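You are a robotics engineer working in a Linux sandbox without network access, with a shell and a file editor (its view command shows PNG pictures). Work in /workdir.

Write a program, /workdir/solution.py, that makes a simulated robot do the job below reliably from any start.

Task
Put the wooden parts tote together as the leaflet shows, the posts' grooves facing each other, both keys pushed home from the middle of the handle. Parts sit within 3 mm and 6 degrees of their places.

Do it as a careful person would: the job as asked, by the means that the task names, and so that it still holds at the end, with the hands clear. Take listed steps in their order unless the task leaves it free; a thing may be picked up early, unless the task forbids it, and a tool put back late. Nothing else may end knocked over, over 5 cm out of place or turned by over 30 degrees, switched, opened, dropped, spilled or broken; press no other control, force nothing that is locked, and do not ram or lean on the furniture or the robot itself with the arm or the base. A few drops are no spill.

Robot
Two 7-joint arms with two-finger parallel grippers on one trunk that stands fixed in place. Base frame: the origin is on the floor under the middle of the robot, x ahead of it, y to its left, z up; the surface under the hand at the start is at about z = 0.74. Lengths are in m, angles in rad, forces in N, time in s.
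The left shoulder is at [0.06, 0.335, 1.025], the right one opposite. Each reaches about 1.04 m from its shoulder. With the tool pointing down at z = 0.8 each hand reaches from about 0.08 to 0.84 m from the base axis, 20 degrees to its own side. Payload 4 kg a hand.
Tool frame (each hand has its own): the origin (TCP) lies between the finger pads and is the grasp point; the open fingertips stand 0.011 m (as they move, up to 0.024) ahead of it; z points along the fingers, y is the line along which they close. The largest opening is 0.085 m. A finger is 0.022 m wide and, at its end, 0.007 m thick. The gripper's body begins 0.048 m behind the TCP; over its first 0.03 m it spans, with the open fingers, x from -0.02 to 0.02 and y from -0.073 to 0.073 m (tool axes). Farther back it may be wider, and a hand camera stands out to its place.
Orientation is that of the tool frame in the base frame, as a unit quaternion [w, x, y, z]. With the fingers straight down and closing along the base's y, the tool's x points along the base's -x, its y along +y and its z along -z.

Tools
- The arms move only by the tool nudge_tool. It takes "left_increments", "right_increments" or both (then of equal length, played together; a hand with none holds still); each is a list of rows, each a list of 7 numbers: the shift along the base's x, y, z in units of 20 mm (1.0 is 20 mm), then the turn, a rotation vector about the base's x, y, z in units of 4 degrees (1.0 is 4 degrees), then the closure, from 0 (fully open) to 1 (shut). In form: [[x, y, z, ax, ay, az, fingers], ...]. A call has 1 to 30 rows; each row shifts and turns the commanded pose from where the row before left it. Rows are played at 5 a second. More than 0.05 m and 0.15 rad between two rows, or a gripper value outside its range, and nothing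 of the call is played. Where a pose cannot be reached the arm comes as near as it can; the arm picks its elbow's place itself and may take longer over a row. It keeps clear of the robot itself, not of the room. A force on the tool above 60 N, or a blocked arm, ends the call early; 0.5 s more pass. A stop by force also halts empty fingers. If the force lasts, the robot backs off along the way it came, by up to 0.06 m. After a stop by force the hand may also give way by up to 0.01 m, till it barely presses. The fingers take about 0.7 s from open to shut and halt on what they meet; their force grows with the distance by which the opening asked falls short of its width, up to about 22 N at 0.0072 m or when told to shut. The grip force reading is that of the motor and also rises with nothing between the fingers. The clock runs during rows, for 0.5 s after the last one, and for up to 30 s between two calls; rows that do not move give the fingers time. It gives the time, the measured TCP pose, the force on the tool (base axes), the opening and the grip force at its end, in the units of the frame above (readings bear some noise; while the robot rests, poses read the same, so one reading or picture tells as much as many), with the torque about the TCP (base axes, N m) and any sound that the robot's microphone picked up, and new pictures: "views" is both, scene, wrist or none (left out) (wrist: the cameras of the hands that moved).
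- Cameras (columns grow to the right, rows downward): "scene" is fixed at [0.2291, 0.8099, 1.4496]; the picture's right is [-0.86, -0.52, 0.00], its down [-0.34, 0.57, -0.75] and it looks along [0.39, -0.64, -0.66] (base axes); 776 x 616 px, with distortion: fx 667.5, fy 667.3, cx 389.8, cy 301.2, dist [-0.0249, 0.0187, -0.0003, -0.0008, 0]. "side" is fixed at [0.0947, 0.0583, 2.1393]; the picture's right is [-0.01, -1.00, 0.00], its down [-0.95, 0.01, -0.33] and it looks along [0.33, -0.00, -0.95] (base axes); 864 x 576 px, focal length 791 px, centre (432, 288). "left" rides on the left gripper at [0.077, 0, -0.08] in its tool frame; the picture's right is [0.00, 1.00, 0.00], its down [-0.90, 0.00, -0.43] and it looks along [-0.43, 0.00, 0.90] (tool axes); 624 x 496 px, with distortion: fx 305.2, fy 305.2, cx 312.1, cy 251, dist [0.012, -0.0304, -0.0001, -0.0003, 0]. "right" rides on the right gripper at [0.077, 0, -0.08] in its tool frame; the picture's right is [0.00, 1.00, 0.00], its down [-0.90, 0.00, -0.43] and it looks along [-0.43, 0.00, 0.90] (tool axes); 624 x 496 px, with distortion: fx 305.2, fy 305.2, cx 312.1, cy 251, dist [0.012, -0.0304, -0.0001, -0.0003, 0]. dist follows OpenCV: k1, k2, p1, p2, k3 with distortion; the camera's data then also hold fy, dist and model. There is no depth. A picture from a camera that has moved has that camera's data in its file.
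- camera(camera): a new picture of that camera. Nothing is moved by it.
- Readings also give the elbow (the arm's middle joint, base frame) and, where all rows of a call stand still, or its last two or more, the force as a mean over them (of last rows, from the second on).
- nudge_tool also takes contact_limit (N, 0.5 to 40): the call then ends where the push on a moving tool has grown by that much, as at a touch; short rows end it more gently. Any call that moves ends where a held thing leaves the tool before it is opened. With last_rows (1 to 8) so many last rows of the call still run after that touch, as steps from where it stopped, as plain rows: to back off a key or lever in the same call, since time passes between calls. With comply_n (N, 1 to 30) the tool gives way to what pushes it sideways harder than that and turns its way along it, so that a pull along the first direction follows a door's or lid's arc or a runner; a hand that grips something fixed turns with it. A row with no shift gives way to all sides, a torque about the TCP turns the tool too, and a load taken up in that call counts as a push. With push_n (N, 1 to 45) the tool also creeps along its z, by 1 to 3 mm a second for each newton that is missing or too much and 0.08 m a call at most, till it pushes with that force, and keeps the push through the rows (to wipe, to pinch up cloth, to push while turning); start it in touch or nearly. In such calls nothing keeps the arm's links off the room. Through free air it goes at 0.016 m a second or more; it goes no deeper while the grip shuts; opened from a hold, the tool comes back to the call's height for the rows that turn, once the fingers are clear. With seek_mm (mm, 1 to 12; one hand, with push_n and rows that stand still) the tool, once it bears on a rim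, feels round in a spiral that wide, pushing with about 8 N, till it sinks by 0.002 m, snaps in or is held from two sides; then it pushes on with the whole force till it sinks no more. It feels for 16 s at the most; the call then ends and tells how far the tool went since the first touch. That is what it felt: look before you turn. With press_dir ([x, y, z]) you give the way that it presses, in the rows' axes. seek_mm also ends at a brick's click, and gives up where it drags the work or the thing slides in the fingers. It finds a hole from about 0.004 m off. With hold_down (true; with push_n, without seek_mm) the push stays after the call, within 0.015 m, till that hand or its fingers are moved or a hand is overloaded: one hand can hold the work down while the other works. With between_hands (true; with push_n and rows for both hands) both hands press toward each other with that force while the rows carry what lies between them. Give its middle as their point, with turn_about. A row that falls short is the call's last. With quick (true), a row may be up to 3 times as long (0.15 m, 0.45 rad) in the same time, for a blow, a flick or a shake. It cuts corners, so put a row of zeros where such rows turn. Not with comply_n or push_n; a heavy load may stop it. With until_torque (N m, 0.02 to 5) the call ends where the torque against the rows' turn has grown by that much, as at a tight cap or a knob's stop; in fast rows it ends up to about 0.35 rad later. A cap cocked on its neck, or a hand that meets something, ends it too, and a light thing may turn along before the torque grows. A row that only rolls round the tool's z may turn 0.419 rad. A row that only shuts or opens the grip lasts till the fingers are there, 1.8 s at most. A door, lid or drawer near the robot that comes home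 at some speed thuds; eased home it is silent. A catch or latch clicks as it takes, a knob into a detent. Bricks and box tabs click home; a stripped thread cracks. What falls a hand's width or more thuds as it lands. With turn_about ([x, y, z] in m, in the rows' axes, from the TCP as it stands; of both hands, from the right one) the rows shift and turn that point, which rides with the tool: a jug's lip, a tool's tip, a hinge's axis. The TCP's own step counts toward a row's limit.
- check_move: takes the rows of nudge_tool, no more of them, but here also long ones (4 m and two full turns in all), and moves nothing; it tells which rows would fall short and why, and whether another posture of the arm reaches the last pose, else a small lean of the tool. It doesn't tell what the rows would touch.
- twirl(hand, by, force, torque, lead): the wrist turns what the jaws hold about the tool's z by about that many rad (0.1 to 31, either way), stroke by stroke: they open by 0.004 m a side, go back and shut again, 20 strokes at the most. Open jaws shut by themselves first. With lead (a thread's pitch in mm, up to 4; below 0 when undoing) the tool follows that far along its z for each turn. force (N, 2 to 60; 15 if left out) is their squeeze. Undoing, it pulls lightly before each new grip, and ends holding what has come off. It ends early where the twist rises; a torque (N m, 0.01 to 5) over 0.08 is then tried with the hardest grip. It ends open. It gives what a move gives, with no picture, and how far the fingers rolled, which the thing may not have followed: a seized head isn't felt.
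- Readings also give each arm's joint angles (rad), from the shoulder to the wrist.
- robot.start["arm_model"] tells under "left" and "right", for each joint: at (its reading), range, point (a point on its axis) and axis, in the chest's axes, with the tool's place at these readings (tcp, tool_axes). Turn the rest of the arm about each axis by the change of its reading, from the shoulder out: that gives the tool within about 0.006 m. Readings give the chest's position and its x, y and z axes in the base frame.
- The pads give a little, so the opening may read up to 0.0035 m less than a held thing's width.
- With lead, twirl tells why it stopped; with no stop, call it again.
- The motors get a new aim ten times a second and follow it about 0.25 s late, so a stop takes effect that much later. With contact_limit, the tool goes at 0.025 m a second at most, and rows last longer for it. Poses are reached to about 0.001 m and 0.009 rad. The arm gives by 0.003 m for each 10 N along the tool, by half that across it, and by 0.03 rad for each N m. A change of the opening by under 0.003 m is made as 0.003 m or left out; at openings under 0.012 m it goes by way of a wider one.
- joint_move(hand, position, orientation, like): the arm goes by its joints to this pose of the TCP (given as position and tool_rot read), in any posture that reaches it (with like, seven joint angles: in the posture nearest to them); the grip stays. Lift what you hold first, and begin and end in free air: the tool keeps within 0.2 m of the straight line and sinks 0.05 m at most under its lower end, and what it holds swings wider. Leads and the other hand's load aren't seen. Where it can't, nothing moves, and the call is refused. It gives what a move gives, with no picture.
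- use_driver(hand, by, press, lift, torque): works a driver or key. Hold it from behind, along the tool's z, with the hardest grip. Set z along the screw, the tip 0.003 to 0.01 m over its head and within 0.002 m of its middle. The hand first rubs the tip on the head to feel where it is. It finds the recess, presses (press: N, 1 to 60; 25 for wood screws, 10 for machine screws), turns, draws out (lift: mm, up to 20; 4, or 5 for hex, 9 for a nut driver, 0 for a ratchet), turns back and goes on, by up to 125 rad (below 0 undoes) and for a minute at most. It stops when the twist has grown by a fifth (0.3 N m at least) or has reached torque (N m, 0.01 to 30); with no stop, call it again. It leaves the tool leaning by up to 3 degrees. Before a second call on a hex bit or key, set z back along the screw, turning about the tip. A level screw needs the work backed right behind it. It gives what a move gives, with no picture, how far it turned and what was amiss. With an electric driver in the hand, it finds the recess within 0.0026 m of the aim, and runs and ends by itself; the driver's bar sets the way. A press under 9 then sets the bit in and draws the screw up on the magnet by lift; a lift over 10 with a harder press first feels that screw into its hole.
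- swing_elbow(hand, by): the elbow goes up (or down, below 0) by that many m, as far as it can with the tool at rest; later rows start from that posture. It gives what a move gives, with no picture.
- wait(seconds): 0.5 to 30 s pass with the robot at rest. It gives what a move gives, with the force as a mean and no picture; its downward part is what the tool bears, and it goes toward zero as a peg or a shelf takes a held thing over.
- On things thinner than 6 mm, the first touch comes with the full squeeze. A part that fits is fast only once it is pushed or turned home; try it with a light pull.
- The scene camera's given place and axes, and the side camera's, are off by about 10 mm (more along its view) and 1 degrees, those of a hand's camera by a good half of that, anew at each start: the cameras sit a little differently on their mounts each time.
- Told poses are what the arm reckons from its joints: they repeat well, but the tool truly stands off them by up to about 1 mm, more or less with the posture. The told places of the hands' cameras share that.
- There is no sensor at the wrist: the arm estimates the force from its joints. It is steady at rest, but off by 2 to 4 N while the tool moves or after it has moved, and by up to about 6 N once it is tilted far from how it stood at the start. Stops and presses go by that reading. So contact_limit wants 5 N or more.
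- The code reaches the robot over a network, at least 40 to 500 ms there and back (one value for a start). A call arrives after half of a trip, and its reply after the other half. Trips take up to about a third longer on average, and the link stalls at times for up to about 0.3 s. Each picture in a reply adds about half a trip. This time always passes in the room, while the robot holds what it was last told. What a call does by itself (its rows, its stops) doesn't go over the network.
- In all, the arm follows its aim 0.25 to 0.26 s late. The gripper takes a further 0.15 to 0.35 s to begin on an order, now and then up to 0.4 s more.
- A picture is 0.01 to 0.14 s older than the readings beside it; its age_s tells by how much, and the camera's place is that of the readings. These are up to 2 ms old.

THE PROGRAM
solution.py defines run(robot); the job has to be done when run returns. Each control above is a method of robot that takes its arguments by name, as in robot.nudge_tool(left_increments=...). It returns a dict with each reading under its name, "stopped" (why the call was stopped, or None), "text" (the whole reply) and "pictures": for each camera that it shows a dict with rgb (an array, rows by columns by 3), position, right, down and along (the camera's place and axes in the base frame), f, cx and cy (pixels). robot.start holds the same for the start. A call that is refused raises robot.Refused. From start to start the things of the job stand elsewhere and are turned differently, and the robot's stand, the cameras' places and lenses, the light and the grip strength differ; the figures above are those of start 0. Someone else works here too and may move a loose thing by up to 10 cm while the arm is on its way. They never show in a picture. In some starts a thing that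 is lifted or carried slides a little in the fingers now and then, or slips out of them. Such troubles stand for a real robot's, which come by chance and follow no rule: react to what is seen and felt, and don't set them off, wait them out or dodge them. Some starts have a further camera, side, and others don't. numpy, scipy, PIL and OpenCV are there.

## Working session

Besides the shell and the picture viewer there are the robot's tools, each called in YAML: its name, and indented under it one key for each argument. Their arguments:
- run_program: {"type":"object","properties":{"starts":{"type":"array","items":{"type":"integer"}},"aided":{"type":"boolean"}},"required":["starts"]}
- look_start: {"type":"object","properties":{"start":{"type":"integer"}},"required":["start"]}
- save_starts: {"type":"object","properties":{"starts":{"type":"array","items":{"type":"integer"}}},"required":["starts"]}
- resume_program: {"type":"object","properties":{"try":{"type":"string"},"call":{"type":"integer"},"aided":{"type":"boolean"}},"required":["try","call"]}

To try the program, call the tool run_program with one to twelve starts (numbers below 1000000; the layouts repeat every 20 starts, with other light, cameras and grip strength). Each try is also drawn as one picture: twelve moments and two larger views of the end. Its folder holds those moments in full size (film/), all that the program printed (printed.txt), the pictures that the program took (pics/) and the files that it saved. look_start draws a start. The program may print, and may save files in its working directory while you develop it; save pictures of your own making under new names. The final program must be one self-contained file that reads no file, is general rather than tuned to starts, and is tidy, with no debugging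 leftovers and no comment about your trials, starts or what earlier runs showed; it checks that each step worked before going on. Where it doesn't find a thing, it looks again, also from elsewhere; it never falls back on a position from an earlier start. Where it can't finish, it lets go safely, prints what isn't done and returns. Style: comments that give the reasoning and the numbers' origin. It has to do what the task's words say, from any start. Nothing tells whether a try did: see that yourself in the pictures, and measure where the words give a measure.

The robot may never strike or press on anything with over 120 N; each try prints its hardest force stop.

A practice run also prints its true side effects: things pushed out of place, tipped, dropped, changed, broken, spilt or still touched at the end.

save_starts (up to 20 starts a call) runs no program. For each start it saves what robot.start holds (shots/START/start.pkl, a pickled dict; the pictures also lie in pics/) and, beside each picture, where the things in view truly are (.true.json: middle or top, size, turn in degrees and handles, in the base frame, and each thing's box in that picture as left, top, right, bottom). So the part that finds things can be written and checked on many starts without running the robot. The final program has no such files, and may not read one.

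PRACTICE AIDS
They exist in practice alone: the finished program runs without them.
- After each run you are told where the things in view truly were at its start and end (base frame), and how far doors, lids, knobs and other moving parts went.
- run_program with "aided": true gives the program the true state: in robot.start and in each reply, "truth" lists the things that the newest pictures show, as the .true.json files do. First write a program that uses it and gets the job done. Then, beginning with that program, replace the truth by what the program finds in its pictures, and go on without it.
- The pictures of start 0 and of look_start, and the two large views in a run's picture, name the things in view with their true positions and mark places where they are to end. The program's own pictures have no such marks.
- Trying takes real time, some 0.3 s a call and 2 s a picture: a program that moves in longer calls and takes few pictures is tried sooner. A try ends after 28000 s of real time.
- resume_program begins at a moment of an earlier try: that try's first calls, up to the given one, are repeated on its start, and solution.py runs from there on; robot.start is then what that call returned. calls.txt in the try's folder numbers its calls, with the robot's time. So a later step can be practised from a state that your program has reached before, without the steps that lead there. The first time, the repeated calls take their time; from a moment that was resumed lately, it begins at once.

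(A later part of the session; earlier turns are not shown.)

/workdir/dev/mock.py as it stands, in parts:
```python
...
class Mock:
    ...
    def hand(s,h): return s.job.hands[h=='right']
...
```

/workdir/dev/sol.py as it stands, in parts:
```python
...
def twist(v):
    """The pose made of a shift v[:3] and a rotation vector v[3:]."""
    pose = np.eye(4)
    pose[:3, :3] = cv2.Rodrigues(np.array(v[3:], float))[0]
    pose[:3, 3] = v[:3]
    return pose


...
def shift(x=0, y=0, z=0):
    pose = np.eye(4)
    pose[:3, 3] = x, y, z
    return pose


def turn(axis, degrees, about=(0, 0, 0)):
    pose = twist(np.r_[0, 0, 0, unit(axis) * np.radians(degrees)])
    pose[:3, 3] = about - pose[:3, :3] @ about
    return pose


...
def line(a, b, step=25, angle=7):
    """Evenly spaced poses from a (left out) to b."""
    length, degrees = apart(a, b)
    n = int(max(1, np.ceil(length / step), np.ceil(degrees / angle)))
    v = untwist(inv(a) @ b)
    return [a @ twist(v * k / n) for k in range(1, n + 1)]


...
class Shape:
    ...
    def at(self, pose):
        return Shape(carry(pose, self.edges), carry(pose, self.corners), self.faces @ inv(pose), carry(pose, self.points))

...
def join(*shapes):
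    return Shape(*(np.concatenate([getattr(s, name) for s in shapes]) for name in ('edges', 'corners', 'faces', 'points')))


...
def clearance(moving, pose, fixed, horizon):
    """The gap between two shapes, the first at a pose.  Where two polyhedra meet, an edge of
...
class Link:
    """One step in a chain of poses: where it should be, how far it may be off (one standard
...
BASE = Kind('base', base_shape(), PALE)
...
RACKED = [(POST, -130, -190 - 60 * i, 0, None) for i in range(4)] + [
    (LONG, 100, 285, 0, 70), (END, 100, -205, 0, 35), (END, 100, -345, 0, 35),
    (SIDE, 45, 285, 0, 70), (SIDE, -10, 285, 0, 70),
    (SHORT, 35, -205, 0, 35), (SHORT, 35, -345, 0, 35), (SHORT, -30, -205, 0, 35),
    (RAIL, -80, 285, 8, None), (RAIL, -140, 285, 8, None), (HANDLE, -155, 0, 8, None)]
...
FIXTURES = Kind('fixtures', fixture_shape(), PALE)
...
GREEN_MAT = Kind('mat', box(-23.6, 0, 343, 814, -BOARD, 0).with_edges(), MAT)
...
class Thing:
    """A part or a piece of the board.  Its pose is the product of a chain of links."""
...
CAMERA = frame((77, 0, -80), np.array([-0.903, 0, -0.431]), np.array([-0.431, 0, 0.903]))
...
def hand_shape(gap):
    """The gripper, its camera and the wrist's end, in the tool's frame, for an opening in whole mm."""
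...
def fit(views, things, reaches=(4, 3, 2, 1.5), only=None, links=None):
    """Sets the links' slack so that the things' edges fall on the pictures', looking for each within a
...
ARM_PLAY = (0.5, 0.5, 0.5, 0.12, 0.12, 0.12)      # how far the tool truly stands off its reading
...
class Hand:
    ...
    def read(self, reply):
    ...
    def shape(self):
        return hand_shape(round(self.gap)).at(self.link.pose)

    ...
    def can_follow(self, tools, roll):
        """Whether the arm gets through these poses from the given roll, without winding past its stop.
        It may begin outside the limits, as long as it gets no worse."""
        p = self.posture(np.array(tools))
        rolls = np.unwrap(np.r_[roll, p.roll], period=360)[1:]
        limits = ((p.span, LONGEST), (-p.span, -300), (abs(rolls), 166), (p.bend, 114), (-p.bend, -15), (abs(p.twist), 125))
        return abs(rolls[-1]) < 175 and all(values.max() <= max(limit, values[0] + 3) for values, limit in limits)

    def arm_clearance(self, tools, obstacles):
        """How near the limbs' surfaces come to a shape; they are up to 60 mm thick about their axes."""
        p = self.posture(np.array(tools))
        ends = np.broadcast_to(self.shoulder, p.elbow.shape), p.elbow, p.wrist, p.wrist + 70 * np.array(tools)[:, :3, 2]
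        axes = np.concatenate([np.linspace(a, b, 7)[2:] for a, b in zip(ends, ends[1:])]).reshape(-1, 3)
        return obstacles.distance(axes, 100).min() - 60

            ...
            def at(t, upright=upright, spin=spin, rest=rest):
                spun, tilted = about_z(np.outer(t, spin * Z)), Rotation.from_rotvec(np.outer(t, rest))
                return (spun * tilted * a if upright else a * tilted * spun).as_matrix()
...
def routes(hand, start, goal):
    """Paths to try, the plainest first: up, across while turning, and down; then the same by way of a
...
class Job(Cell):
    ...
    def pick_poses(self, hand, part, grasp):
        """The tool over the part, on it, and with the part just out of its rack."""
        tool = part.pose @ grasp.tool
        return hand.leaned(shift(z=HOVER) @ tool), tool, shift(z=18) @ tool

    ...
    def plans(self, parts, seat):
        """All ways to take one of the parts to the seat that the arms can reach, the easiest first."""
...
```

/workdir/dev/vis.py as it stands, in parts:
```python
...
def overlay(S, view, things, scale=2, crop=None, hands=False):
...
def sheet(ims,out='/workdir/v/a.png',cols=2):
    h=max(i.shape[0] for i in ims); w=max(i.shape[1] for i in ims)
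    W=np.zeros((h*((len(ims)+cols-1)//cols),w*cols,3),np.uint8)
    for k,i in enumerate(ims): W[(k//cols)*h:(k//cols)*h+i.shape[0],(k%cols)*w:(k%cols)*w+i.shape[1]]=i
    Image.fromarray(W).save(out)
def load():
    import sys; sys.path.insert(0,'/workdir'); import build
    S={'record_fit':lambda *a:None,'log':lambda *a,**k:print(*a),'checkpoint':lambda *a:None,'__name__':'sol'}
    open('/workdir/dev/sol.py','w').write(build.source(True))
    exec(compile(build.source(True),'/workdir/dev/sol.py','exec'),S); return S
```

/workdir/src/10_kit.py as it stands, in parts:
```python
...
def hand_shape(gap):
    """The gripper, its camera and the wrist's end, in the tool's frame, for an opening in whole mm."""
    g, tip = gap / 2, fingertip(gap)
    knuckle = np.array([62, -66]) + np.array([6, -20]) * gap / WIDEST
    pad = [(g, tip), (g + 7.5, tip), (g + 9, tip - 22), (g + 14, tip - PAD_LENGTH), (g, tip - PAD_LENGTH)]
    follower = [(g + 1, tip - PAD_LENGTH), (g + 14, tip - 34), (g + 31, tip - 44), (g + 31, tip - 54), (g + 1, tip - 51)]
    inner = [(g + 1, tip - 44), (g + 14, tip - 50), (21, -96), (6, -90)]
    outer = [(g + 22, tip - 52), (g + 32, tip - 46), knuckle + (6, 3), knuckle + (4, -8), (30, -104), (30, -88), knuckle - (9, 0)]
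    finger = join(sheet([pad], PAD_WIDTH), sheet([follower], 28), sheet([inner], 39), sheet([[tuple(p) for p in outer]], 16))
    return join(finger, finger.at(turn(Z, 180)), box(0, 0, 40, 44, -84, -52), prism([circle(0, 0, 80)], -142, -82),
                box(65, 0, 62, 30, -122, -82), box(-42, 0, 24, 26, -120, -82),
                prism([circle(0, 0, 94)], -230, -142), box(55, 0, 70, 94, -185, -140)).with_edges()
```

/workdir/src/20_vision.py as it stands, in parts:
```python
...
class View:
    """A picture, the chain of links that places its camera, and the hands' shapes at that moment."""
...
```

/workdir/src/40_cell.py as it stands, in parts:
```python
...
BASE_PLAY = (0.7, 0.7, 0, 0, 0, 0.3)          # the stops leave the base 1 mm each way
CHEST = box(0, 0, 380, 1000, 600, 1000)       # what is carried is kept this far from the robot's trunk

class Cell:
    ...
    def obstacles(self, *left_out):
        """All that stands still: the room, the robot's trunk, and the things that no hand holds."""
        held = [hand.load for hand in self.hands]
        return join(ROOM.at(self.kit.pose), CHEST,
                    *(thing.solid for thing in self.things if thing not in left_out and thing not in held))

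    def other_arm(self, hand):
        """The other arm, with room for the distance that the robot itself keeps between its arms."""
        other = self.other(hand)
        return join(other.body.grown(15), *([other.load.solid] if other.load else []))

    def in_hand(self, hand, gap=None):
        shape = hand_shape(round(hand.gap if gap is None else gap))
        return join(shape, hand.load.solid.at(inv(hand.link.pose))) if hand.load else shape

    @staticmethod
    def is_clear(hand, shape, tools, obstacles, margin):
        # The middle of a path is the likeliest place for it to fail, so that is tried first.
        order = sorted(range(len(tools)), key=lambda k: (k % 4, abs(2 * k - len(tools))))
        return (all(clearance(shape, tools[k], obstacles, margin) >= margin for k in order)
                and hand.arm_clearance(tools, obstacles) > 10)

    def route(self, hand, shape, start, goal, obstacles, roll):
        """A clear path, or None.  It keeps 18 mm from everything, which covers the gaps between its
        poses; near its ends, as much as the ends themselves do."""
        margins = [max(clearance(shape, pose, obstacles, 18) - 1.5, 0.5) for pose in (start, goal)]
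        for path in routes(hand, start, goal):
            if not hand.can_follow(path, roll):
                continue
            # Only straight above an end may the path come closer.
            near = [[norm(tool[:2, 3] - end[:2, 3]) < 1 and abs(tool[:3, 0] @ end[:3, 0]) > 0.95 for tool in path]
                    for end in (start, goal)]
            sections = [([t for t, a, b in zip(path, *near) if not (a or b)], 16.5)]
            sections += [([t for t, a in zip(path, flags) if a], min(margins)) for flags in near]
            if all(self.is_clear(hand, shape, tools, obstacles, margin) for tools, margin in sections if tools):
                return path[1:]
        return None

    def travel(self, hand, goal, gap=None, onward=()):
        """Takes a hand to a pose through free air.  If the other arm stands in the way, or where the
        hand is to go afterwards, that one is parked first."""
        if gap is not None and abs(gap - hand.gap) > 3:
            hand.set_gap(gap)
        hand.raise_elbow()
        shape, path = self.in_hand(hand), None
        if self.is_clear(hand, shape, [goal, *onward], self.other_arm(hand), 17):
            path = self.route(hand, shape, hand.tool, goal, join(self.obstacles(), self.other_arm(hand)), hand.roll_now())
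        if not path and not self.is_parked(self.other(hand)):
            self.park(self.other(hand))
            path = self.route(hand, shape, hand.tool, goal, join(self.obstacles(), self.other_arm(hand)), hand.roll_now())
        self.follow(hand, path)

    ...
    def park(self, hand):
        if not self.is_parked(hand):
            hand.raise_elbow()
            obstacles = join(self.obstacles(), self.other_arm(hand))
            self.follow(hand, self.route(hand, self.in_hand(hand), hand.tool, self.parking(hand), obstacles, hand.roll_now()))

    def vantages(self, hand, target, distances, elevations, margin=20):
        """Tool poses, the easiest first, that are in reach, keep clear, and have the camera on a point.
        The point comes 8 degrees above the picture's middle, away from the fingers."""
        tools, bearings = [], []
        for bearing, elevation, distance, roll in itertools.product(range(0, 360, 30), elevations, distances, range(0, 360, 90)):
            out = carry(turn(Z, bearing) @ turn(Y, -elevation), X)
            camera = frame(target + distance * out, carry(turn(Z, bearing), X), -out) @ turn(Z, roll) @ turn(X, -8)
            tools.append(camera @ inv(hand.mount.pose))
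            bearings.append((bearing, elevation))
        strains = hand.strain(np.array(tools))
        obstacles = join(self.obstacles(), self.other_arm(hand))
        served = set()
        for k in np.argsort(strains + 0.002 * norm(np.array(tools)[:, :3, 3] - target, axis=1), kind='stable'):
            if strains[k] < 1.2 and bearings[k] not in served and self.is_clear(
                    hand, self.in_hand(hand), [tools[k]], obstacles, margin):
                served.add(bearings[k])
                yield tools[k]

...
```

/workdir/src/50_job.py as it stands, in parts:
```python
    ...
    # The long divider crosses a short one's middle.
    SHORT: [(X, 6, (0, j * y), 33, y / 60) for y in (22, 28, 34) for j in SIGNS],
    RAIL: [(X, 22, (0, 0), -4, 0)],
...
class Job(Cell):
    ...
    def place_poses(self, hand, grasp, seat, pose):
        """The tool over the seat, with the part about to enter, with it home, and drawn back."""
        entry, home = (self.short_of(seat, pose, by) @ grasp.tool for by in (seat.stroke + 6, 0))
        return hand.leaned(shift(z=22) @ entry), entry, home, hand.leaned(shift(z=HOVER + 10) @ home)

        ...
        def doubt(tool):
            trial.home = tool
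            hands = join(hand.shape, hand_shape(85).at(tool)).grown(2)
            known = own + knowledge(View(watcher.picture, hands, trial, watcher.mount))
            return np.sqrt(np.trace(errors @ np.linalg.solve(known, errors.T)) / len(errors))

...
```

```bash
        stroke = [shift(*self.short_of(seat, pose, 0)[:3, 3] - part.pose[:3, 3]) @ hand.tool, shift(z=30) @ hand.tool]
        swept = join(*(self.in_hand(hand).at(tool) for tool in stroke)).grown(15)
        middle = np.mean([point for point, _ in hosts], 0)
        goals = [tool for tool in self.vantages(watcher, middle, (190, 240, 300), (25, 45))
                 if self.is_clear(watcher, hand_shape(85), [tool], swept, 10)]
        goals.sort(key=lambda tool: doubt(tool) * (1 + 0.15 * watcher.strain(tool)))
        #DEV log('  watch', len(goals), 'doubt', [round(doubt(g), 2) for g in goals[:1] + goals[-1:]], goals and (carry(goals[0], CAMERA[:3, 3]) - middle).round())
        return [hand, watcher] if self.try_travel(watcher, goals) else [hand]

    def observe(self, part, eyes):
        """Looks at a held part and at the tote.  The part may have slid or turned between the pads."""
        views = self.look(*eyes)
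        slides = np.array([(x, 0, z, 0, np.radians(tilt), 0) for x in range(-8, 9) for z in range(-8, 17)
                           for tilt in np.arange(-8, 8.1, 0.8)])
        slide, gain = vote(views, self.things, part, slides)
        if gain > 8:
            part.own.set(part.own.pose @ twist(slide), GRIP_PLAY)
        found, expected = fit(views, self.things)[part]
        #DEV log('  observe', round(found), round(expected), 'slide', slide[[0, 2]], np.degrees(slide[4]).round(1), round(gain), 'grip', part.own.slack[:3].round(2), np.degrees(part.own.slack[3:]).round(2), 'base', self.base.own.slack[:2].round(2))
        if found < 0.5 * expected:
            raise Trouble(f'the {part.kind.name} is not in the fingers as it was')
        part.own.home = part.own.home @ twist(part.own.slack * (1, 0, 1, 0, 1, 0))
        part.own.slack = part.own.slack * (0, 1, 0, 1, 0, 1)

    def bring(self, plan, depth, offset=SAME):
        hand, part, _, seat, pose = plan
        return hand.reading_for(part.pose, self.target(seat, pose, depth) @ offset)

    def poise(self, plan, offset):
        """Stands the part 1 mm before its joints.  The joints of the arm stick, and don't follow a small
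        correction, so each try is a fresh approach from 2 mm off."""
        hand, part, _, seat, pose = plan
        for k in range(5):
            tool = self.bring(plan, -1.2, offset)
            back = carry(turn(Z, 137 * k), (1.5, 0, 0)) - 2 * part.pose[:3, :3] @ seat.way
            hand.move(shift(*back) @ tool, tool)
            miss = carry(inv(self.target(seat, pose, -1.2) @ offset) @ part.pose, seat.joints) - seat.joints
            sideways = abs(miss * (1 - abs(seat.way))).max()
            #DEV log('   poise', miss.round(2).tolist(), level=2)
            if sideways < 0.2 + 0.04 * k:
                break

    def enter(self, plan, eyes):
        """Gets the part 4 mm into its joints.  Where it lands on a rim instead, it is lifted, seen anew and tried again."""
        hand, part, _, seat, pose = plan
        for attempt in range(8):
            hand.move(self.bring(plan, -3))
            self.observe(part, eyes)
            #DEV log('  miss', self.miss(plan, -3).round(2).tolist())
            self.poise(plan, SAME)
            stopped = hand.move(*line(hand.aim, self.bring(plan, 4), 1), contact_limit=6)
            #DEV log('  pressed', self.miss(plan, 4).round(2).tolist(), hand.force, stopped)
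            self.observe(part, eyes)
            short = -self.miss(plan, 4) @ seat.way
            #DEV log('  seen', self.miss(plan, 4).round(2).tolist())
            if short.max() < 2:
                return
        raise Trouble(f'the {part.kind.name} would not enter')

    def place(self, plan):
        hand, part, grasp, seat, pose = plan
        above, entry, home, away = self.place_poses(hand, grasp, seat, pose)
        self.travel(hand, above, onward=[entry, home, away])
        hand.move(entry)
        eyes = self.watch(plan)
        self.observe(part, eyes)
        self.enter(plan, eyes)
        stopped = hand.move(*line(hand.aim, self.bring(plan, seat.stroke + 3), 3), contact_limit=8)
        #DEV log('  home', self.miss(plan, seat.stroke).round(2).tolist(), hand.force, stopped)
        now = part.pose
        hand.load = None
        hand.set_gap(grasp.width + 12)
        part.links = (*self.base.links, Link(pose, seat.play))
        part.seat, seat.part = seat, part
        hand.move(away)
        found, expected = fit(self.look(*eyes), self.things)[part]
        #DEV log('  seated', round(found), round(expected), part.own.slack[:3].round(2), np.degrees(part.own.slack[3:]).round(2))

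    def fill(self, seat):
        parts = [part for part in self.parts if part.kind is seat.kind and not part.seat]
        plan = next(filter(self.is_workable, self.plans(parts, seat)), None)
        if not plan:
            raise Trouble(f'no hand can take a {seat.kind.name} to its place')
        #DEV log('PLAN', seat.kind.name, seat.pose[:2, 3].round(), plan.hand.name, 'from', plan.part.own.home[:2, 3], 'tool z', plan.grasp.tool[:3, 2].round(2), 'at', plan.grasp.tool[:3, 3].round())
        self.pick(plan)
        self.place(plan)

    def build(self):
        if not self.kit.home[2, 3]:
            self.survey()
        for step in self.steps[:-1]:
            for seat in step:
                if not seat.part:
                    #DEV checkpoint(self)
                    self.fill(seat)


def run(robot):
    job = Job(robot)
    try:
        job.build()
    except Trouble as trouble:
        print('Not done:', trouble)
E
cd ../dev && cat > mock.py <<'E'
"""kinematic-only mock: checks the planner on all layouts"""
import vis,starts,sys,time,numpy as np
from scipy.spatial.transform import Rotation
S=vis.load(); globals().update({k:v for k,v in S.items() if k[:2]!='__'})
LEVEL=int(sys.argv[1])
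S['log']=lambda *a,level=1: print(*a) if (level<=LEVEL or (LEVEL==0 and a[0]=='PLAN')) else None
class Mock:
    class Refused(Exception): pass
    def __init__(s,start): s.start=start; s.r={k:v for k,v in start.items()}; s.rows=0; s.calls=0; s.pics=0
    def upd(s,h,T):
        s.r[h+'_position']=T[:3,3]/1000; x,y,z,w=Rotation.from_matrix(T[:3,:3]).as_quat(); s.r[h+'_tool_rot']=[w,x,y,z]
        s.r[h+'_elbow']=s.hand(h).posture(T).elbow/1000
    def hand(s,h): return s.job.hands[h=='right']
    def nudge_tool(s,**k):
        s.calls+=1
        for h in('left','right'):
            if h+'_increments' in k:
                T=s.hand(h).tool.copy()
                for r in k[h+'_increments']:
                    assert np.linalg.norm(r[:3])<=2.5 and np.linalg.norm(r[3:6])*4<=8.59
                    T[:3,3]+=np.array(r[:3])*20; T[:3,:3]=Rotation.from_rotvec(np.array(r[3:6])*4,degrees=True).as_matrix()@T[:3,:3]; s.rows+=1
                s.upd(h,T); s.r[h+'_finger_gap']=(1-r[6])*.0852 if r[6]<1 else s.width/1000
        return s.r
    def swing_elbow(s,hand,by): s.upd(hand,s.hand(hand).tool); return s.r
    def camera(s,camera): s.pics+=1; return s.start
S['fit']=lambda views,things,*a,**k:{t:Support(10,10) for t in things}
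S['vote']=lambda *a:(np.zeros(6),0)
Cell.calibrate=lambda self,views:print('views',len(views)) if len(views)<8 else None
def rg(self,views,*posts):
    if not posts:
        for p,y in zip(self.parts,(-90,0,-90,180)): p.own.home=p.own.home@turn(Z,y)
Cell.read_grooves=rg
pick0=Job.pick
def pick(self,plan): self.robot.width=plan.grasp.width; pick0(self,plan)
Job.pick=pick
for i in map(int,sys.argv[2:]):
    s,k,keys=starts.load(i); m=Mock(s); job=m.job=Job(m); job.rough_board=lambda:shift(*k,754); t=time.time()
    try: job.build(); res='ok'
    except Trouble as e: res='FAIL '+str(e)
    print('start',i,k,res,'calls',m.calls,'rows',m.rows,'pics',m.pics,'cpu',round(time.time()-t),flush=True)
E
timeout 500 python3 mock.py 0 9
```

```text
PLAN post [ 60. 105.] right from [-130. -310.] tool z [ 0.   -0.21 -0.98] at [ 0.  2. 92.]
PLAN post [  60. -105.] right from [-130. -370.] tool z [ 0.21  0.   -0.98] at [-2.  0. 92.]
PLAN post [-60. 105.] right from [-130. -250.] tool z [ 0.   -0.21 -0.98] at [ 0.  2. 92.]
PLAN post [ -60. -105.] right from [-130. -190.] tool z [ 0.  0. -1.] at [ 0.  0. 90.]
PLAN long divider [0. 0.] left from [100. 285.] tool z [ 0.  0. -1.] at [ 0.  0. 62.]
PLAN end panel [  0. 105.] right from [ 100. -345.] tool z [ 0.    0.21 -0.98] at [  0.  -3. 166.]
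start 9 [515.  20.] FAIL the left hand has no clear way calls 90 rows 838 pics 53 cpu 6
```

```bash
cd /workdir/dev && sed -i "s/except Trouble as e: res='FAIL '+str(e)/except Trouble as e:\n        import traceback,pickle; res='FAIL '+str(e)+' '+' '.join(f.name for f in traceback.extract_tb(e.__traceback__))\n        for h in job.hands: print(h.name,(h.tool[:3,3]-job.kit.pose[:3,3]).round(),h.tool[:3,2].round(2),h.tool[:3,0].round(2),[np.round(x) for x in h.posture(h.tool)[2:]],clearance(job.in_hand(h),h.tool,job.other_arm(h),50).round(),clearance(job.in_hand(h),h.tool,job.obstacles(),50).round(),h.arm_clearance([h.tool],job.other_arm(h)).round())/" mock.py && timeout 500 python3 mock.py 1 9 | grep -v -E "observe|miss|seen|pressed|home|seated|pick look"
```

```text
PLAN post [ 60. 105.] right from [-130. -310.] tool z [ 0.   -0.21 -0.98] at [ 0.  2. 92.]
  watch 7 doubt [np.float64(0.14), np.float64(0.14)] [-188. -109.  101.]
PLAN post [  60. -105.] right from [-130. -370.] tool z [ 0.21  0.   -0.98] at [-2.  0. 92.]
  watch 6 doubt [np.float64(0.13), np.float64(0.16)] [-218.    0.  101.]
PLAN post [-60. 105.] right from [-130. -250.] tool z [ 0.   -0.21 -0.98] at [ 0.  2. 92.]
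  watch 6 doubt [np.float64(0.13), np.float64(0.15)] [  0. 218. 101.]
PLAN post [ -60. -105.] right from [-130. -190.] tool z [ 0.  0. -1.] at [ 0.  0. 90.]
  watch 4 doubt [np.float64(0.16), np.float64(0.2)] [136. 235. 127.]
PLAN long divider [0. 0.] left from [100. 285.] tool z [ 0.  0. -1.] at [ 0.  0. 62.]
  watch 3 doubt [np.float64(0.2), np.float64(0.4)] [-212.    0.  212.]
PLAN end panel [  0. 105.] right from [ 100. -345.] tool z [ 0.    0.21 -0.98] at [  0.  -3. 166.]
left [  0.  -0. 129.] [ 0. -0. -1.] [-0. -1.  0.] [np.float64(576.0), np.float64(-0.0), np.float64(61.0), np.float64(55.0)] 8.0 28.0 -17.0
right [-107.    0.  195.] [ 0.46 -0.   -0.89] [-0.89 -0.   -0.46] [np.float64(455.0), np.float64(-35.0), np.float64(44.0), np.float64(-96.0)] -6.0 50.0 29.0
start 9 [515.  20.] FAIL the left hand has no clear way <module> build fill pick pick travel park follow calls 90 rows 838 pics 53 cpu 6
```

```bash
cd /workdir/src && python3 - <<'E'
s=open('40_cell.py').read()
a=s.index('    @staticmethod\n    def is_clear'); b=s.index('    def travel(')
s=s[:a]+'''    @staticmethod
    def is_clear(hand, shape, tools, obstacles, margin, arm_margin=10):
        """Whether a shape on the tool keeps a margin (one for all poses, or one each), and the arm its own."""
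        margins = np.broadcast_to(margin, len(tools))
        # A coarse pass, from the path's middle outward, finds most collisions early.
        order = sorted(range(len(tools)), key=lambda k: (k % 6 > 0, abs(2 * k - len(tools))))
        return (hand.arm_clearance(tools, obstacles) >= arm_margin
                and all(clearance(shape, tools[k], obstacles, margins[k]) >= margins[k] for k in order))

    def route(self, hand, shape, start, goal, obstacles, roll):
        """A clear path, or None.  Straight above its ends it may be as tight as the ends themselves are."""
        tight = [clearance(shape, end, obstacles, ROUTE_MARGIN + 2) - 2 for end in (start, goal)]
        arm_margin = min(10, hand.arm_clearance([start, goal], obstacles) - 5)
        for path in routes(hand, start, goal):
            if hand.can_follow(path, roll):
                tools = [tool for a, b in zip(path, path[1:]) for tool in line(a, b, 15, 4)]
                margins = [max(min(ROUTE_MARGIN, *(least + 0.2 * norm((tool - end)[:2, 3]) + 20 * norm((tool - end)[:3, :3])
                                                   for least, end in zip(tight, (start, goal)))), 0.2) for tool in tools]
                if self.is_clear(hand, shape, tools, obstacles, margins, arm_margin):
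                    return path[1:]
        return None

'''+s[b:]
s=s.replace("self.other_arm(hand), 17):","self.other_arm(hand), ROUTE_MARGIN):")
s=s.replace("CHEST = box","ROUTE_MARGIN = 15                             # the arm cuts corners a little, and lags behind its aim\nCHEST = box")
s=s.replace('''    def vantages(self, hand, target, distances, elevations, margin=20):
        """Tool poses, the easiest first, that are in reach, keep clear, and have the camera on a point.
''','''    def vantages(self, hand, target, distances, elevations, margin=18, keep_free=()):
        """Tool poses, the easiest first, that are in reach, keep clear, and have the camera on a point.
''')
s=s.replace('''        obstacles = join(self.obstacles(), self.other_arm(hand))
        served = set()''','''        obstacles = join(self.obstacles(), self.other_arm(hand), *keep_free)
        served = set()''')
open('40_cell.py','w').write(s)
s=open('50_job.py').read()
a=s.index('        stroke = [shift('); b=s.index('        goals.sort(key=lambda tool: doubt')
s=s[:a]+'''        stroke = [self.other_arm(watcher).at(shift(*(tool - hand.tool)[:3, 3]))
                  for tool in self.place_poses(hand, grasp, seat, pose)]
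        middle = np.mean([point for point, _ in hosts], 0)
        goals = list(self.vantages(watcher, middle, (190, 240, 300, 360), (20, 35, 50), keep_free=stroke))
'''+s[b:]
s=s.replace("[round(doubt(g), 2) for g","[round(float(doubt(g)), 2) for g")
open('50_job.py','w').write(s)
E
cd ../dev;  timeout 500 python3 mock.py 1 9 | grep -v -E "observe|miss|seen|pressed|home|seated|pick look"
```

```text
PLAN post [ 60. 105.] right from [-130. -310.] tool z [ 0.   -0.21 -0.98] at [ 0.  2. 92.]
  watch 13 doubt [0.13, 0.16] [ 77. 134. 184.]
PLAN post [  60. -105.] right from [-130. -370.] tool z [ 0.21  0.   -0.98] at [-2.  0. 92.]
  watch 10 doubt [0.13, 0.16] [  0. 197. 138.]
PLAN post [-60. 105.] right from [-130. -250.] tool z [ 0.   -0.21 -0.98] at [ 0.  2. 92.]
  watch 11 doubt [0.13, 0.17] [  0. 226.  82.]
PLAN post [ -60. -105.] right from [-130. -190.] tool z [ 0.  0. -1.] at [ 0.  0. 90.]
  watch 8 doubt [0.13, 0.24] [170.  98. 138.]
PLAN long divider [0. 0.] left from [100. 285.] tool z [ 0.  0. -1.] at [ 0.  0. 62.]
  watch 8 doubt [0.21, 0.48] [-123. -213.  172.]
PLAN end panel [  0. 105.] right from [ 100. -345.] tool z [ 0.    0.21 -0.98] at [  0.  -3. 166.]
  watch 11 doubt [0.19, 0.36] [ 61. 106. 146.]
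PLAN end panel [   0. -105.] right from [ 100. -205.] tool z [ 0.  0. -1.] at [  0.   0. 164.]
  watch 15 doubt [0.16, 0.36] [ 61. 106. 146.]
PLAN side panel [60.  0.] left from [-10. 285.] tool z [ 0.  0. -1.] at [ 0.  0. 74.]
  watch 10 doubt [0.27, 0.97] [-226.    0.   82.]
PLAN side panel [-60.   0.] left from [ 45. 285.] tool z [ 0.  0. -1.] at [ 0.  0. 74.]
  watch 12 doubt [0.29, 1.0] [-231.    0.  276.]
left [-60.   0. 147.] [-0. -0. -1.] [-0. -1.  0.] [np.float64(537.0), np.float64(-0.0), np.float64(59.0), np.float64(51.0)] 50.0 27.0 40.0
right [-265.    0.  266.] [ 0.84 -0.   -0.54] [ 0.54 -0.    0.84] [np.float64(397.0), np.float64(-59.0), np.float64(74.0), np.float64(136.0)] 50.0 18.0 40.0
start 9 [515.  20.] FAIL no hand can take a short divider to its place <module> build fill calls 154 rows 1486 pics 89 cpu 15
```

```bash
cd /workdir/dev && cat > t4.py <<'E'
import sys; sys.argv=['x','-1','9']
exec(open('mock.py').read())
seat=job.steps[4][0]; parts=[p for p in job.parts if p.kind is SHORT]
for plan in job.plans(parts[:1],seat)[:400]:
    hand,part,grasp,seat,pose=plan
    if hand.name!='right' or not np.allclose(pose,seat.pose): continue
    over,on,out=job.pick_poses(hand,part,grasp); above,entry,home,away=job.place_poses(hand,grasp,seat,pose)
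    o=job.obstacles(part); carried=part.kind.shape.at(inv(grasp.tool))
    print(grasp.tool[:3,2].round(2),grasp.tool[:3,0].round(2),grasp.tool[:3,3].round(),[round(float(x),1) for x in (clearance(hand_shape(14),SAME,carried,9),clearance(hand_shape(26),on,o,9),clearance(hand_shape(6),home,o,9),clearance(hand_shape(18),home,o,9),min(clearance(hand_shape(6),t,o,9) for t in line(above,home,8)))])
E
python3 t4.py | tail -50
```

```text
[ 0.   -0.41 -0.91] [ 0.   -0.91  0.41] [  0. -17.  60.] [4.1, 7.7, -2.6, -3.4, -6.1]
[ 0.   -0.41 -0.91] [ 0.    0.91 -0.41] [  0. -23.  60.] [4.1, -21.7, -2.3, -2.6, -5.9]
[ 0.   -0.41 -0.91] [ 0.   -0.91  0.41] [ 0. 27. 60.] [4.1, -8.9, 0.2, 0.2, 0.2]
[ 0.  0. -1.] [0. 1. 0.] [  0. -34.  57.] [4.1, 9.0, -4.9, -5.5, -4.9]
[ 0.    0.21 -0.98] [0.   0.98 0.21] [ 0. 19. 59.] [4.1, 3.4, -2.3, -2.6, -5.5]
[ 0.   -0.41 -0.91] [ 0.    0.91 -0.41] [ 0. 33. 60.] [4.1, -10.1, -2.5, -2.6, -2.5]
[ 0.   -0.41 -0.91] [ 0.   -0.91  0.41] [  0. -23.  60.] [4.1, 9.0, -2.3, -2.6, -5.9]
[ 0.   -0.41 -0.91] [ 0.    0.91 -0.41] [  0. -29.  60.] [4.1, -20.5, -2.3, -2.6, -5.8]
[ 0.    0.21 -0.98] [0.   0.98 0.21] [ 0. 25. 59.] [4.1, 2.2, -4.9, -2.6, -5.2]
[ 0.   -0.41 -0.91] [ 0.   -0.91  0.41] [ 0. 33. 60.] [4.1, -10.1, -2.5, -2.6, -2.5]
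[ 0.   -0.41 -0.91] [ 0.    0.91 -0.41] [ 0. 39. 60.] [4.1, -10.1, -2.7, -2.7, -2.7]
[ 0.   -0.41 -0.91] [ 0.   -0.91  0.41] [  0. -29.  60.] [4.1, 9.0, -2.3, -2.6, -5.8]
[ 0.    0.21 -0.98] [0.   0.98 0.21] [ 0. 31. 59.] [4.1, 1.2, -5.3, -3.3, -5.8]
[ 0.   -0.41 -0.91] [ 0.   -0.91  0.41] [ 0. 39. 60.] [4.1, -10.1, -2.7, -2.7, -2.7]
[ 0.    0.21 -0.98] [ 0.   -0.98 -0.21] [  0. -25.  59.] [4.1, 9.0, -3.4, -5.0, -3.4]
[ 0.   -0.57 -0.82] [ 0.    0.82 -0.57] [ 0. 29. 59.] [3.9, -13.3, -5.7, -6.3, -5.7]
[ 0.   -0.57 -0.82] [ 0.    0.82 -0.57] [  0. -15.  59.] [4.0, -14.5, -3.5, -3.3, -5.4]
[ 0.   -0.57 -0.82] [ 0.    0.82 -0.57] [ 0. 35. 59.] [3.8, -12.4, -5.7, -6.2, -5.7]
[ 0.   -0.57 -0.82] [ 0.    0.82 -0.57] [  0. -21.  59.] [3.9, -19.3, -4.7, -3.2, -6.4]
[ 0.   -0.57 -0.82] [ 0.    0.82 -0.57] [ 0. 41. 59.] [4.1, -10.8, -2.9, -2.8, -2.9]
[ 0.   -0.57 -0.82] [ 0.   -0.82  0.57] [ 0. 29. 59.] [3.9, -13.3, -5.7, -6.3, -5.7]
[ 0.   -0.57 -0.82] [ 0.   -0.82  0.57] [  0. -15.  59.] [4.0, -10.8, -3.5, -3.3, -5.4]
[ 0.   -0.57 -0.82] [ 0.    0.82 -0.57] [  0. -27.  59.] [3.9, -21.7, -2.3, -3.1, -6.1]
[ 0.   -0.57 -0.82] [ 0.   -0.82  0.57] [ 0. 35. 59.] [3.8, -12.4, -5.7, -6.2, -5.7]
[ 0.    0.21 -0.98] [ 0.   -0.98 -0.21] [  0. -31.  59.] [4.1, 9.0, -0.9, -2.5, -0.9]
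[ 0.   -0.57 -0.82] [ 0.   -0.82  0.57] [  0. -21.  59.] [3.9, -9.4, -4.7, -3.2, -6.4]
[ 0.    0.21 -0.98] [0.   0.98 0.21] [  0. -25.  59.] [4.1, 9.0, -3.4, -5.0, -3.4]
[ 0.   -0.57 -0.82] [ 0.   -0.82  0.57] [ 0. 41. 59.] [4.1, -10.8, -2.9, -2.8, -2.9]
[ 0.   -0.57 -0.82] [ 0.   -0.82  0.57] [  0. -27.  59.] [3.9, -6.0, -2.3, -3.1, -6.1]
[ 0.   -0.71 -0.71] [ 0.    0.71 -0.71] [ 0. 31. 58.] [1.8, -14.8, -5.7, -6.7, -5.7]
[ 0.   -0.71 -0.71] [ 0.    0.71 -0.71] [  0. -13.  58.] [1.9, -12.2, -4.7, -4.7, -6.1]
[ 0.   -0.71 -0.71] [ 0.    0.71 -0.71] [ 0. 37. 58.] [1.7, -12.4, -5.7, -6.7, -5.7]
[ 0.   -0.71 -0.71] [ 0.    0.71 -0.71] [  0. -19.  58.] [1.9, -12.0, -3.6, -2.9, -5.1]
[ 0.   -0.71 -0.71] [ 0.    0.71 -0.71] [ 0. 43. 58.] [3.7, -12.8, -3.3, -4.1, -3.3]
[ 0.   -0.71 -0.71] [ 0.    0.71 -0.71] [  0. -25.  58.] [1.8, -12.0, -4.1, -2.6, -6.4]
[ 0.    0.21 -0.98] [0.   0.98 0.21] [  0. -31.  59.] [4.1, 9.0, -0.9, -2.5, -0.9]
[ 0.    0.21 -0.98] [ 0.   -0.98 -0.21] [  0. -37.  59.] [4.1, 9.0, -2.6, -2.6, -2.6]
[ 0.   -0.71 -0.71] [ 0.   -0.71  0.71] [  0. -13.  58.] [1.9, -12.2, -4.7, -4.7, -6.1]
[ 0.   -0.71 -0.71] [ 0.   -0.71  0.71] [ 0. 31. 58.] [1.8, -14.8, -5.7, -6.7, -5.7]
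[ 0.   -0.71 -0.71] [ 0.   -0.71  0.71] [  0. -19.  58.] [1.9, -12.0, -3.6, -2.9, -5.1]
[ 0.   -0.71 -0.71] [ 0.   -0.71  0.71] [  0. -25.  58.] [1.8, -12.0, -4.1, -2.6, -6.4]
[ 0.   -0.71 -0.71] [ 0.   -0.71  0.71] [ 0. 37. 58.] [1.7, -12.4, -5.7, -6.7, -5.7]
[ 0.    0.41 -0.91] [ 0.   -0.91 -0.41] [ 0. 29. 60.] [4.1, 9.0, -2.3, -2.6, -5.8]
[ 0.   -0.71 -0.71] [ 0.   -0.71  0.71] [ 0. 43. 58.] [3.7, -12.8, -3.3, -4.1, -3.3]
[ 0.    0.21 -0.98] [0.   0.98 0.21] [  0. -37.  59.] [4.1, 9.0, -2.6, -2.6, -2.6]
[ 0.    0.41 -0.91] [ 0.   -0.91 -0.41] [ 0. 23. 60.] [4.1, 9.0, -2.3, -2.6, -5.9]
[ 0.    0.41 -0.91] [0.   0.91 0.41] [ 0. 29. 60.] [4.1, 9.0, -2.3, -2.6, -5.8]
[ 0.    0.41 -0.91] [0.   0.91 0.41] [ 0. 23. 60.] [4.1, 9.0, -2.3, -2.6, -5.9]
[ 0.    0.41 -0.91] [ 0.   -0.91 -0.41] [ 0. 17. 60.] [4.1, 9.0, -2.6, -3.4, -6.1]
[ 0.    0.41 -0.91] [0.   0.91 0.41] [ 0. 17. 60.] [4.1, 9.0, -2.6, -3.4, -6.1]
```

```bash
cd /workdir/dev && grep -n -A12 "snap('right','hand')" ../runs/004_start9/solution.py | head -20; cat > t5.py <<'E'
import vis,pickle,time,numpy as np
S=vis.load(); globals().update({k:v for k,v in S.items() if k[:2]!='__'})
P=pickle.load(open('../runs/004_start9/shots.pkl','rb'))
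kit=Link(shift(514.6,20,753.8))
things=[Thing(GREEN_MAT,kit),Thing(FIXTURES,kit),Thing(BASE,kit)]+[Thing(kind,kit,Link(shift(x,y,z))) for kind,x,y,z,_ in RACKED]
mount=Link(CAMERA@twist(np.r_[5.67,-4.94,-7.87,np.radians([.19,-.23,-.25])]))
def tool(p): M=shift(*p['tcp'][0]*1000); M[:3,:3]=p['tcp'][1]; return M
ims=[]
for i,yaw,gap in((0,0,0),(1,90,0),(2,90,85)):
    L=shift(480,100,930)@turn(Z,yaw)@np.diag([-1.,1,-1,1])
    v=View(P[i],hand_shape(gap).at(L),Link(tool(P[i]),ARM_PLAY),mount); fit([v],things)
    ims.append(vis.overlay(S,v,things,3,crop=(170,0,410,200),hands=True))
vis.sheet(ims,cols=3)
E
python3 t5.py
```

```text
(no output)
```

View /workdir/v/a.png

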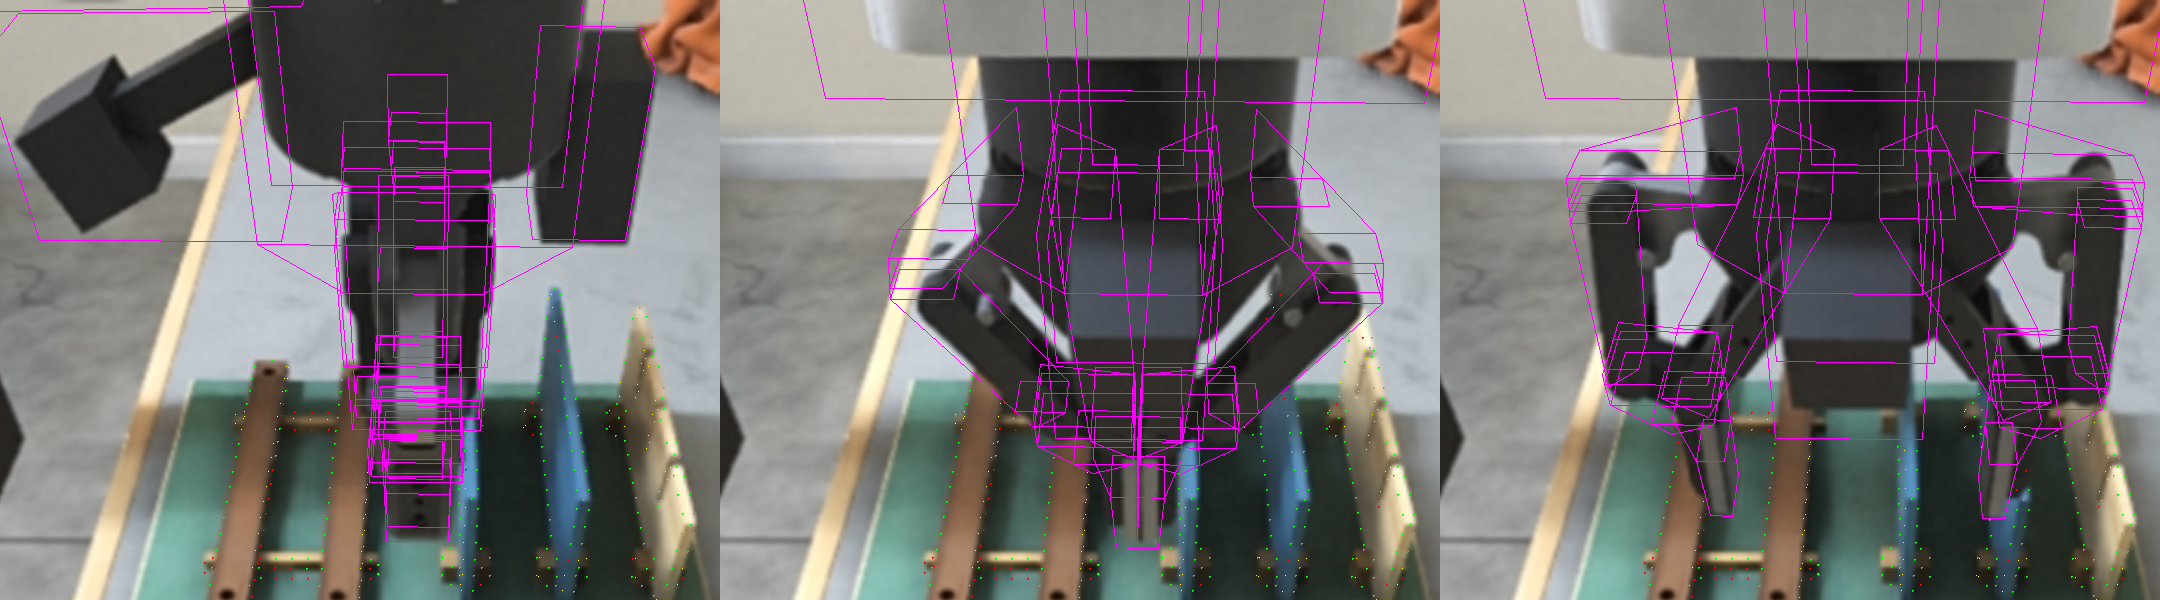

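```bash
cd /workdir/src && sed -i 's/SHORT: \[(X, 6, (0, j \* y), 33, y \/ 60) for y in (22, 28, 34) for j in SIGNS\]/SHORT: [(X, 6, (0, j * y), 41, y \/ 60) for y in (19, 25, 30, 35, 39) for j in SIGNS]/' 50_job.py && sed -i 's/knuckle = np.array(\[62, -66\]) + np.array(\[6, -20\]) \* gap \/ WIDEST/knuckle = np.array([58, -66]) + np.array([8, -22]) * gap \/ WIDEST/' 10_kit.py && cd ../dev && (timeout 560 python3 mock.py 0 9 8 0 1 2 > /tmp/m1.txt & timeout 560 python3 mock.py -1 4 5 10 12 13 18 7 > /tmp/m2.txt; wait); grep -v PLAN /tmp/m1.txt /tmp/m2.txt | cut -c1-260; head -36 /tmp/m1.txt
```

```text
/tmp/m1.txt:start 9 [515.  20.] ok calls 250 rows 2363 pics 143 cpu 31
/tmp/m1.txt:start 8 [665.  20.] ok calls 247 rows 2285 pics 143 cpu 30
/tmp/m1.txt:left [-215.  280.  316.] [-0. -0. -1.] [-0. -1.  0.] [np.float64(496.0), np.float64(-0.0), np.float64(78.0), np.float64(101.0)] 50.0 50.0 40.0
/tmp/m1.txt:right [ 100. -354.  183.] [-0.    0.71 -0.71] [0.   0.71 0.71] [np.float64(681.0), np.float64(44.0), np.float64(87.0), np.float64(-107.0)] 50.0 4.0 40.0
/tmp/m1.txt:start 0 [615. 120.] FAIL the right hand has no clear way <module> build fill place travel follow calls 98 rows 966 pics 54 cpu 11
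/tmp/m1.txt:start 1 [615.  20.] ok calls 245 rows 2250 pics 143 cpu 31
/tmp/m1.txt:start 2 [565. -30.] ok calls 250 rows 2328 pics 143 cpu 29
/tmp/m2.txt:start 4 [465. -30.] ok calls 246 rows 2251 pics 143 cpu 31
/tmp/m2.txt:start 5 [565.  20.] ok calls 246 rows 2231 pics 143 cpu 30
/tmp/m2.txt:start 10 [615. -30.] ok calls 247 rows 2260 pics 143 cpu 29
/tmp/m2.txt:start 12 [565.  70.] ok calls 240 rows 2137 pics 143 cpu 29
/tmp/m2.txt:start 13 [465.  20.] ok calls 250 rows 2425 pics 143 cpu 27
/tmp/m2.txt:start 18 [515.  70.] ok calls 247 rows 2338 pics 143 cpu 23
/tmp/m2.txt:start 7 [465. -30.] ok calls 246 rows 2250 pics 143 cpu 22
PLAN post [ 60. 105.] right from [-130. -310.] tool z [ 0.   -0.21 -0.98] at [ 0.  2. 92.]
PLAN post [  60. -105.] right from [-130. -370.] tool z [ 0.21  0.   -0.98] at [-2.  0. 92.]
PLAN post [-60. 105.] right from [-130. -250.] tool z [ 0.   -0.21 -0.98] at [ 0.  2. 92.]
PLAN post [ -60. -105.] right from [-130. -190.] tool z [ 0.  0. -1.] at [ 0.  0. 90.]
PLAN long divider [0. 0.] left from [100. 285.] tool z [ 0.  0. -1.] at [ 0.  0. 62.]
PLAN end panel [  0. 105.] right from [ 100. -345.] tool z [ 0.    0.21 -0.98] at [  0.  -3. 166.]
PLAN end panel [   0. -105.] right from [ 100. -205.] tool z [ 0.  0. -1.] at [  0.   0. 164.]
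PLAN side panel [60.  0.] left from [-10. 285.] tool z [ 0.  0. -1.] at [ 0.  0. 74.]
PLAN side panel [-60.   0.] left from [ 45. 285.] tool z [ 0.  0. -1.] at [ 0.  0. 74.]
PLAN short divider [ 0. 51.] right from [ -30. -205.] tool z [ 0.    0.21 -0.98] at [  0. -38.  67.]
PLAN short divider [  0. -51.] right from [  35. -345.] tool z [ 0.   -0.21 -0.98] at [ 0. 38. 67.]
PLAN short divider [0. 0.] right from [  35. -205.] tool z [ 0.  0. -1.] at [ 0. 19. 65.]
PLAN top rail [60.  0.] left from [-80. 285.] tool z [ 0.    0.21 -0.98] at [ 0. -2. 22.]
PLAN top rail [-60.   0.] left from [-140.  285.] tool z [ 0.    0.41 -0.91] at [ 0. -5. 22.]
PLAN handle [0. 0.] left from [-155.    0.] tool z [ 0.    0.21 -0.98] at [ 0. -2. 21.]
start 9 [515.  20.] ok calls 250 rows 2363 pics 143 cpu 31
PLAN post [ 60. 105.] right from [-130. -310.] tool z [-0.57  0.   -0.82] at [ 7.  0. 92.]
PLAN post [  60. -105.] right from [-130. -370.] tool z [ 0.   -0.21 -0.98] at [ 0.  2. 92.]
PLAN post [-60. 105.] right from [-130. -250.] tool z [ 0.    0.21 -0.98] at [ 0. -2. 92.]
PLAN post [ -60. -105.] right from [-130. -190.] tool z [ 0.  0. -1.] at [ 0.  0. 90.]
PLAN long divider [0. 0.] left from [100. 285.] tool z [ 0.   -0.21 -0.98] at [ 0.  3. 64.]
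PLAN end panel [  0. 105.] right from [ 100. -205.] tool z [ 0.    0.57 -0.82] at [  0.  -7. 166.]
PLAN end panel [   0. -105.] right from [ 100. -345.] tool z [ 0.41  0.   -0.91] at [ -5.   0. 167.]
PLAN side panel [60.  0.] left from [-10. 285.] tool z [ 0.   -0.57 -0.82] at [ 0.  7. 76.]
PLAN side panel [-60.   0.] left from [ 45. 285.] tool z [ 0.  0. -1.] at [ 0.  0. 74.]
PLAN short divider [ 0. 51.] right from [ -30. -205.] tool z [ 0.    0.21 -0.98] at [  0. -38.  67.]
PLAN short divider [  0. -51.] right from [  35. -345.] tool z [ 0.   -0.21 -0.98] at [ 0. 38. 67.]
PLAN short divider [0. 0.] right from [  35. -205.] tool z [ 0.    0.21 -0.98] at [  0. -22.  67.]
PLAN top rail [60.  0.] left from [-140.  285.] tool z [ 0.   -0.57 -0.82] at [ 0.  7. 22.]
PLAN top rail [-60.   0.] left from [-80. 285.] tool z [ 0.  0. -1.] at [ 0.  0. 20.]
PLAN handle [0. 0.] left from [-155.    0.] tool z [ 0.    0.41 -0.91] at [ 0. -4. 21.]
start 8 [665.  20.] ok calls 247 rows 2285 pics 143 cpu 30
PLAN post [ 60. 105.] left from [-130. -190.] tool z [ 0.  0. -1.] at [ 0.  0. 90.]
PLAN post [  60. -105.] right from [-130. -370.] tool z [ 0.   -0.21 -0.98] at [ 0.  2. 92.]
PLAN post [-60. 105.] right from [-130. -310.] tool z [-0.41  0.   -0.91] at [ 5.  0. 92.]
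PLAN post [ -60. -105.] right from [-130. -250.] tool z [ 0.  0. -1.] at [ 0.  0. 90.]
```

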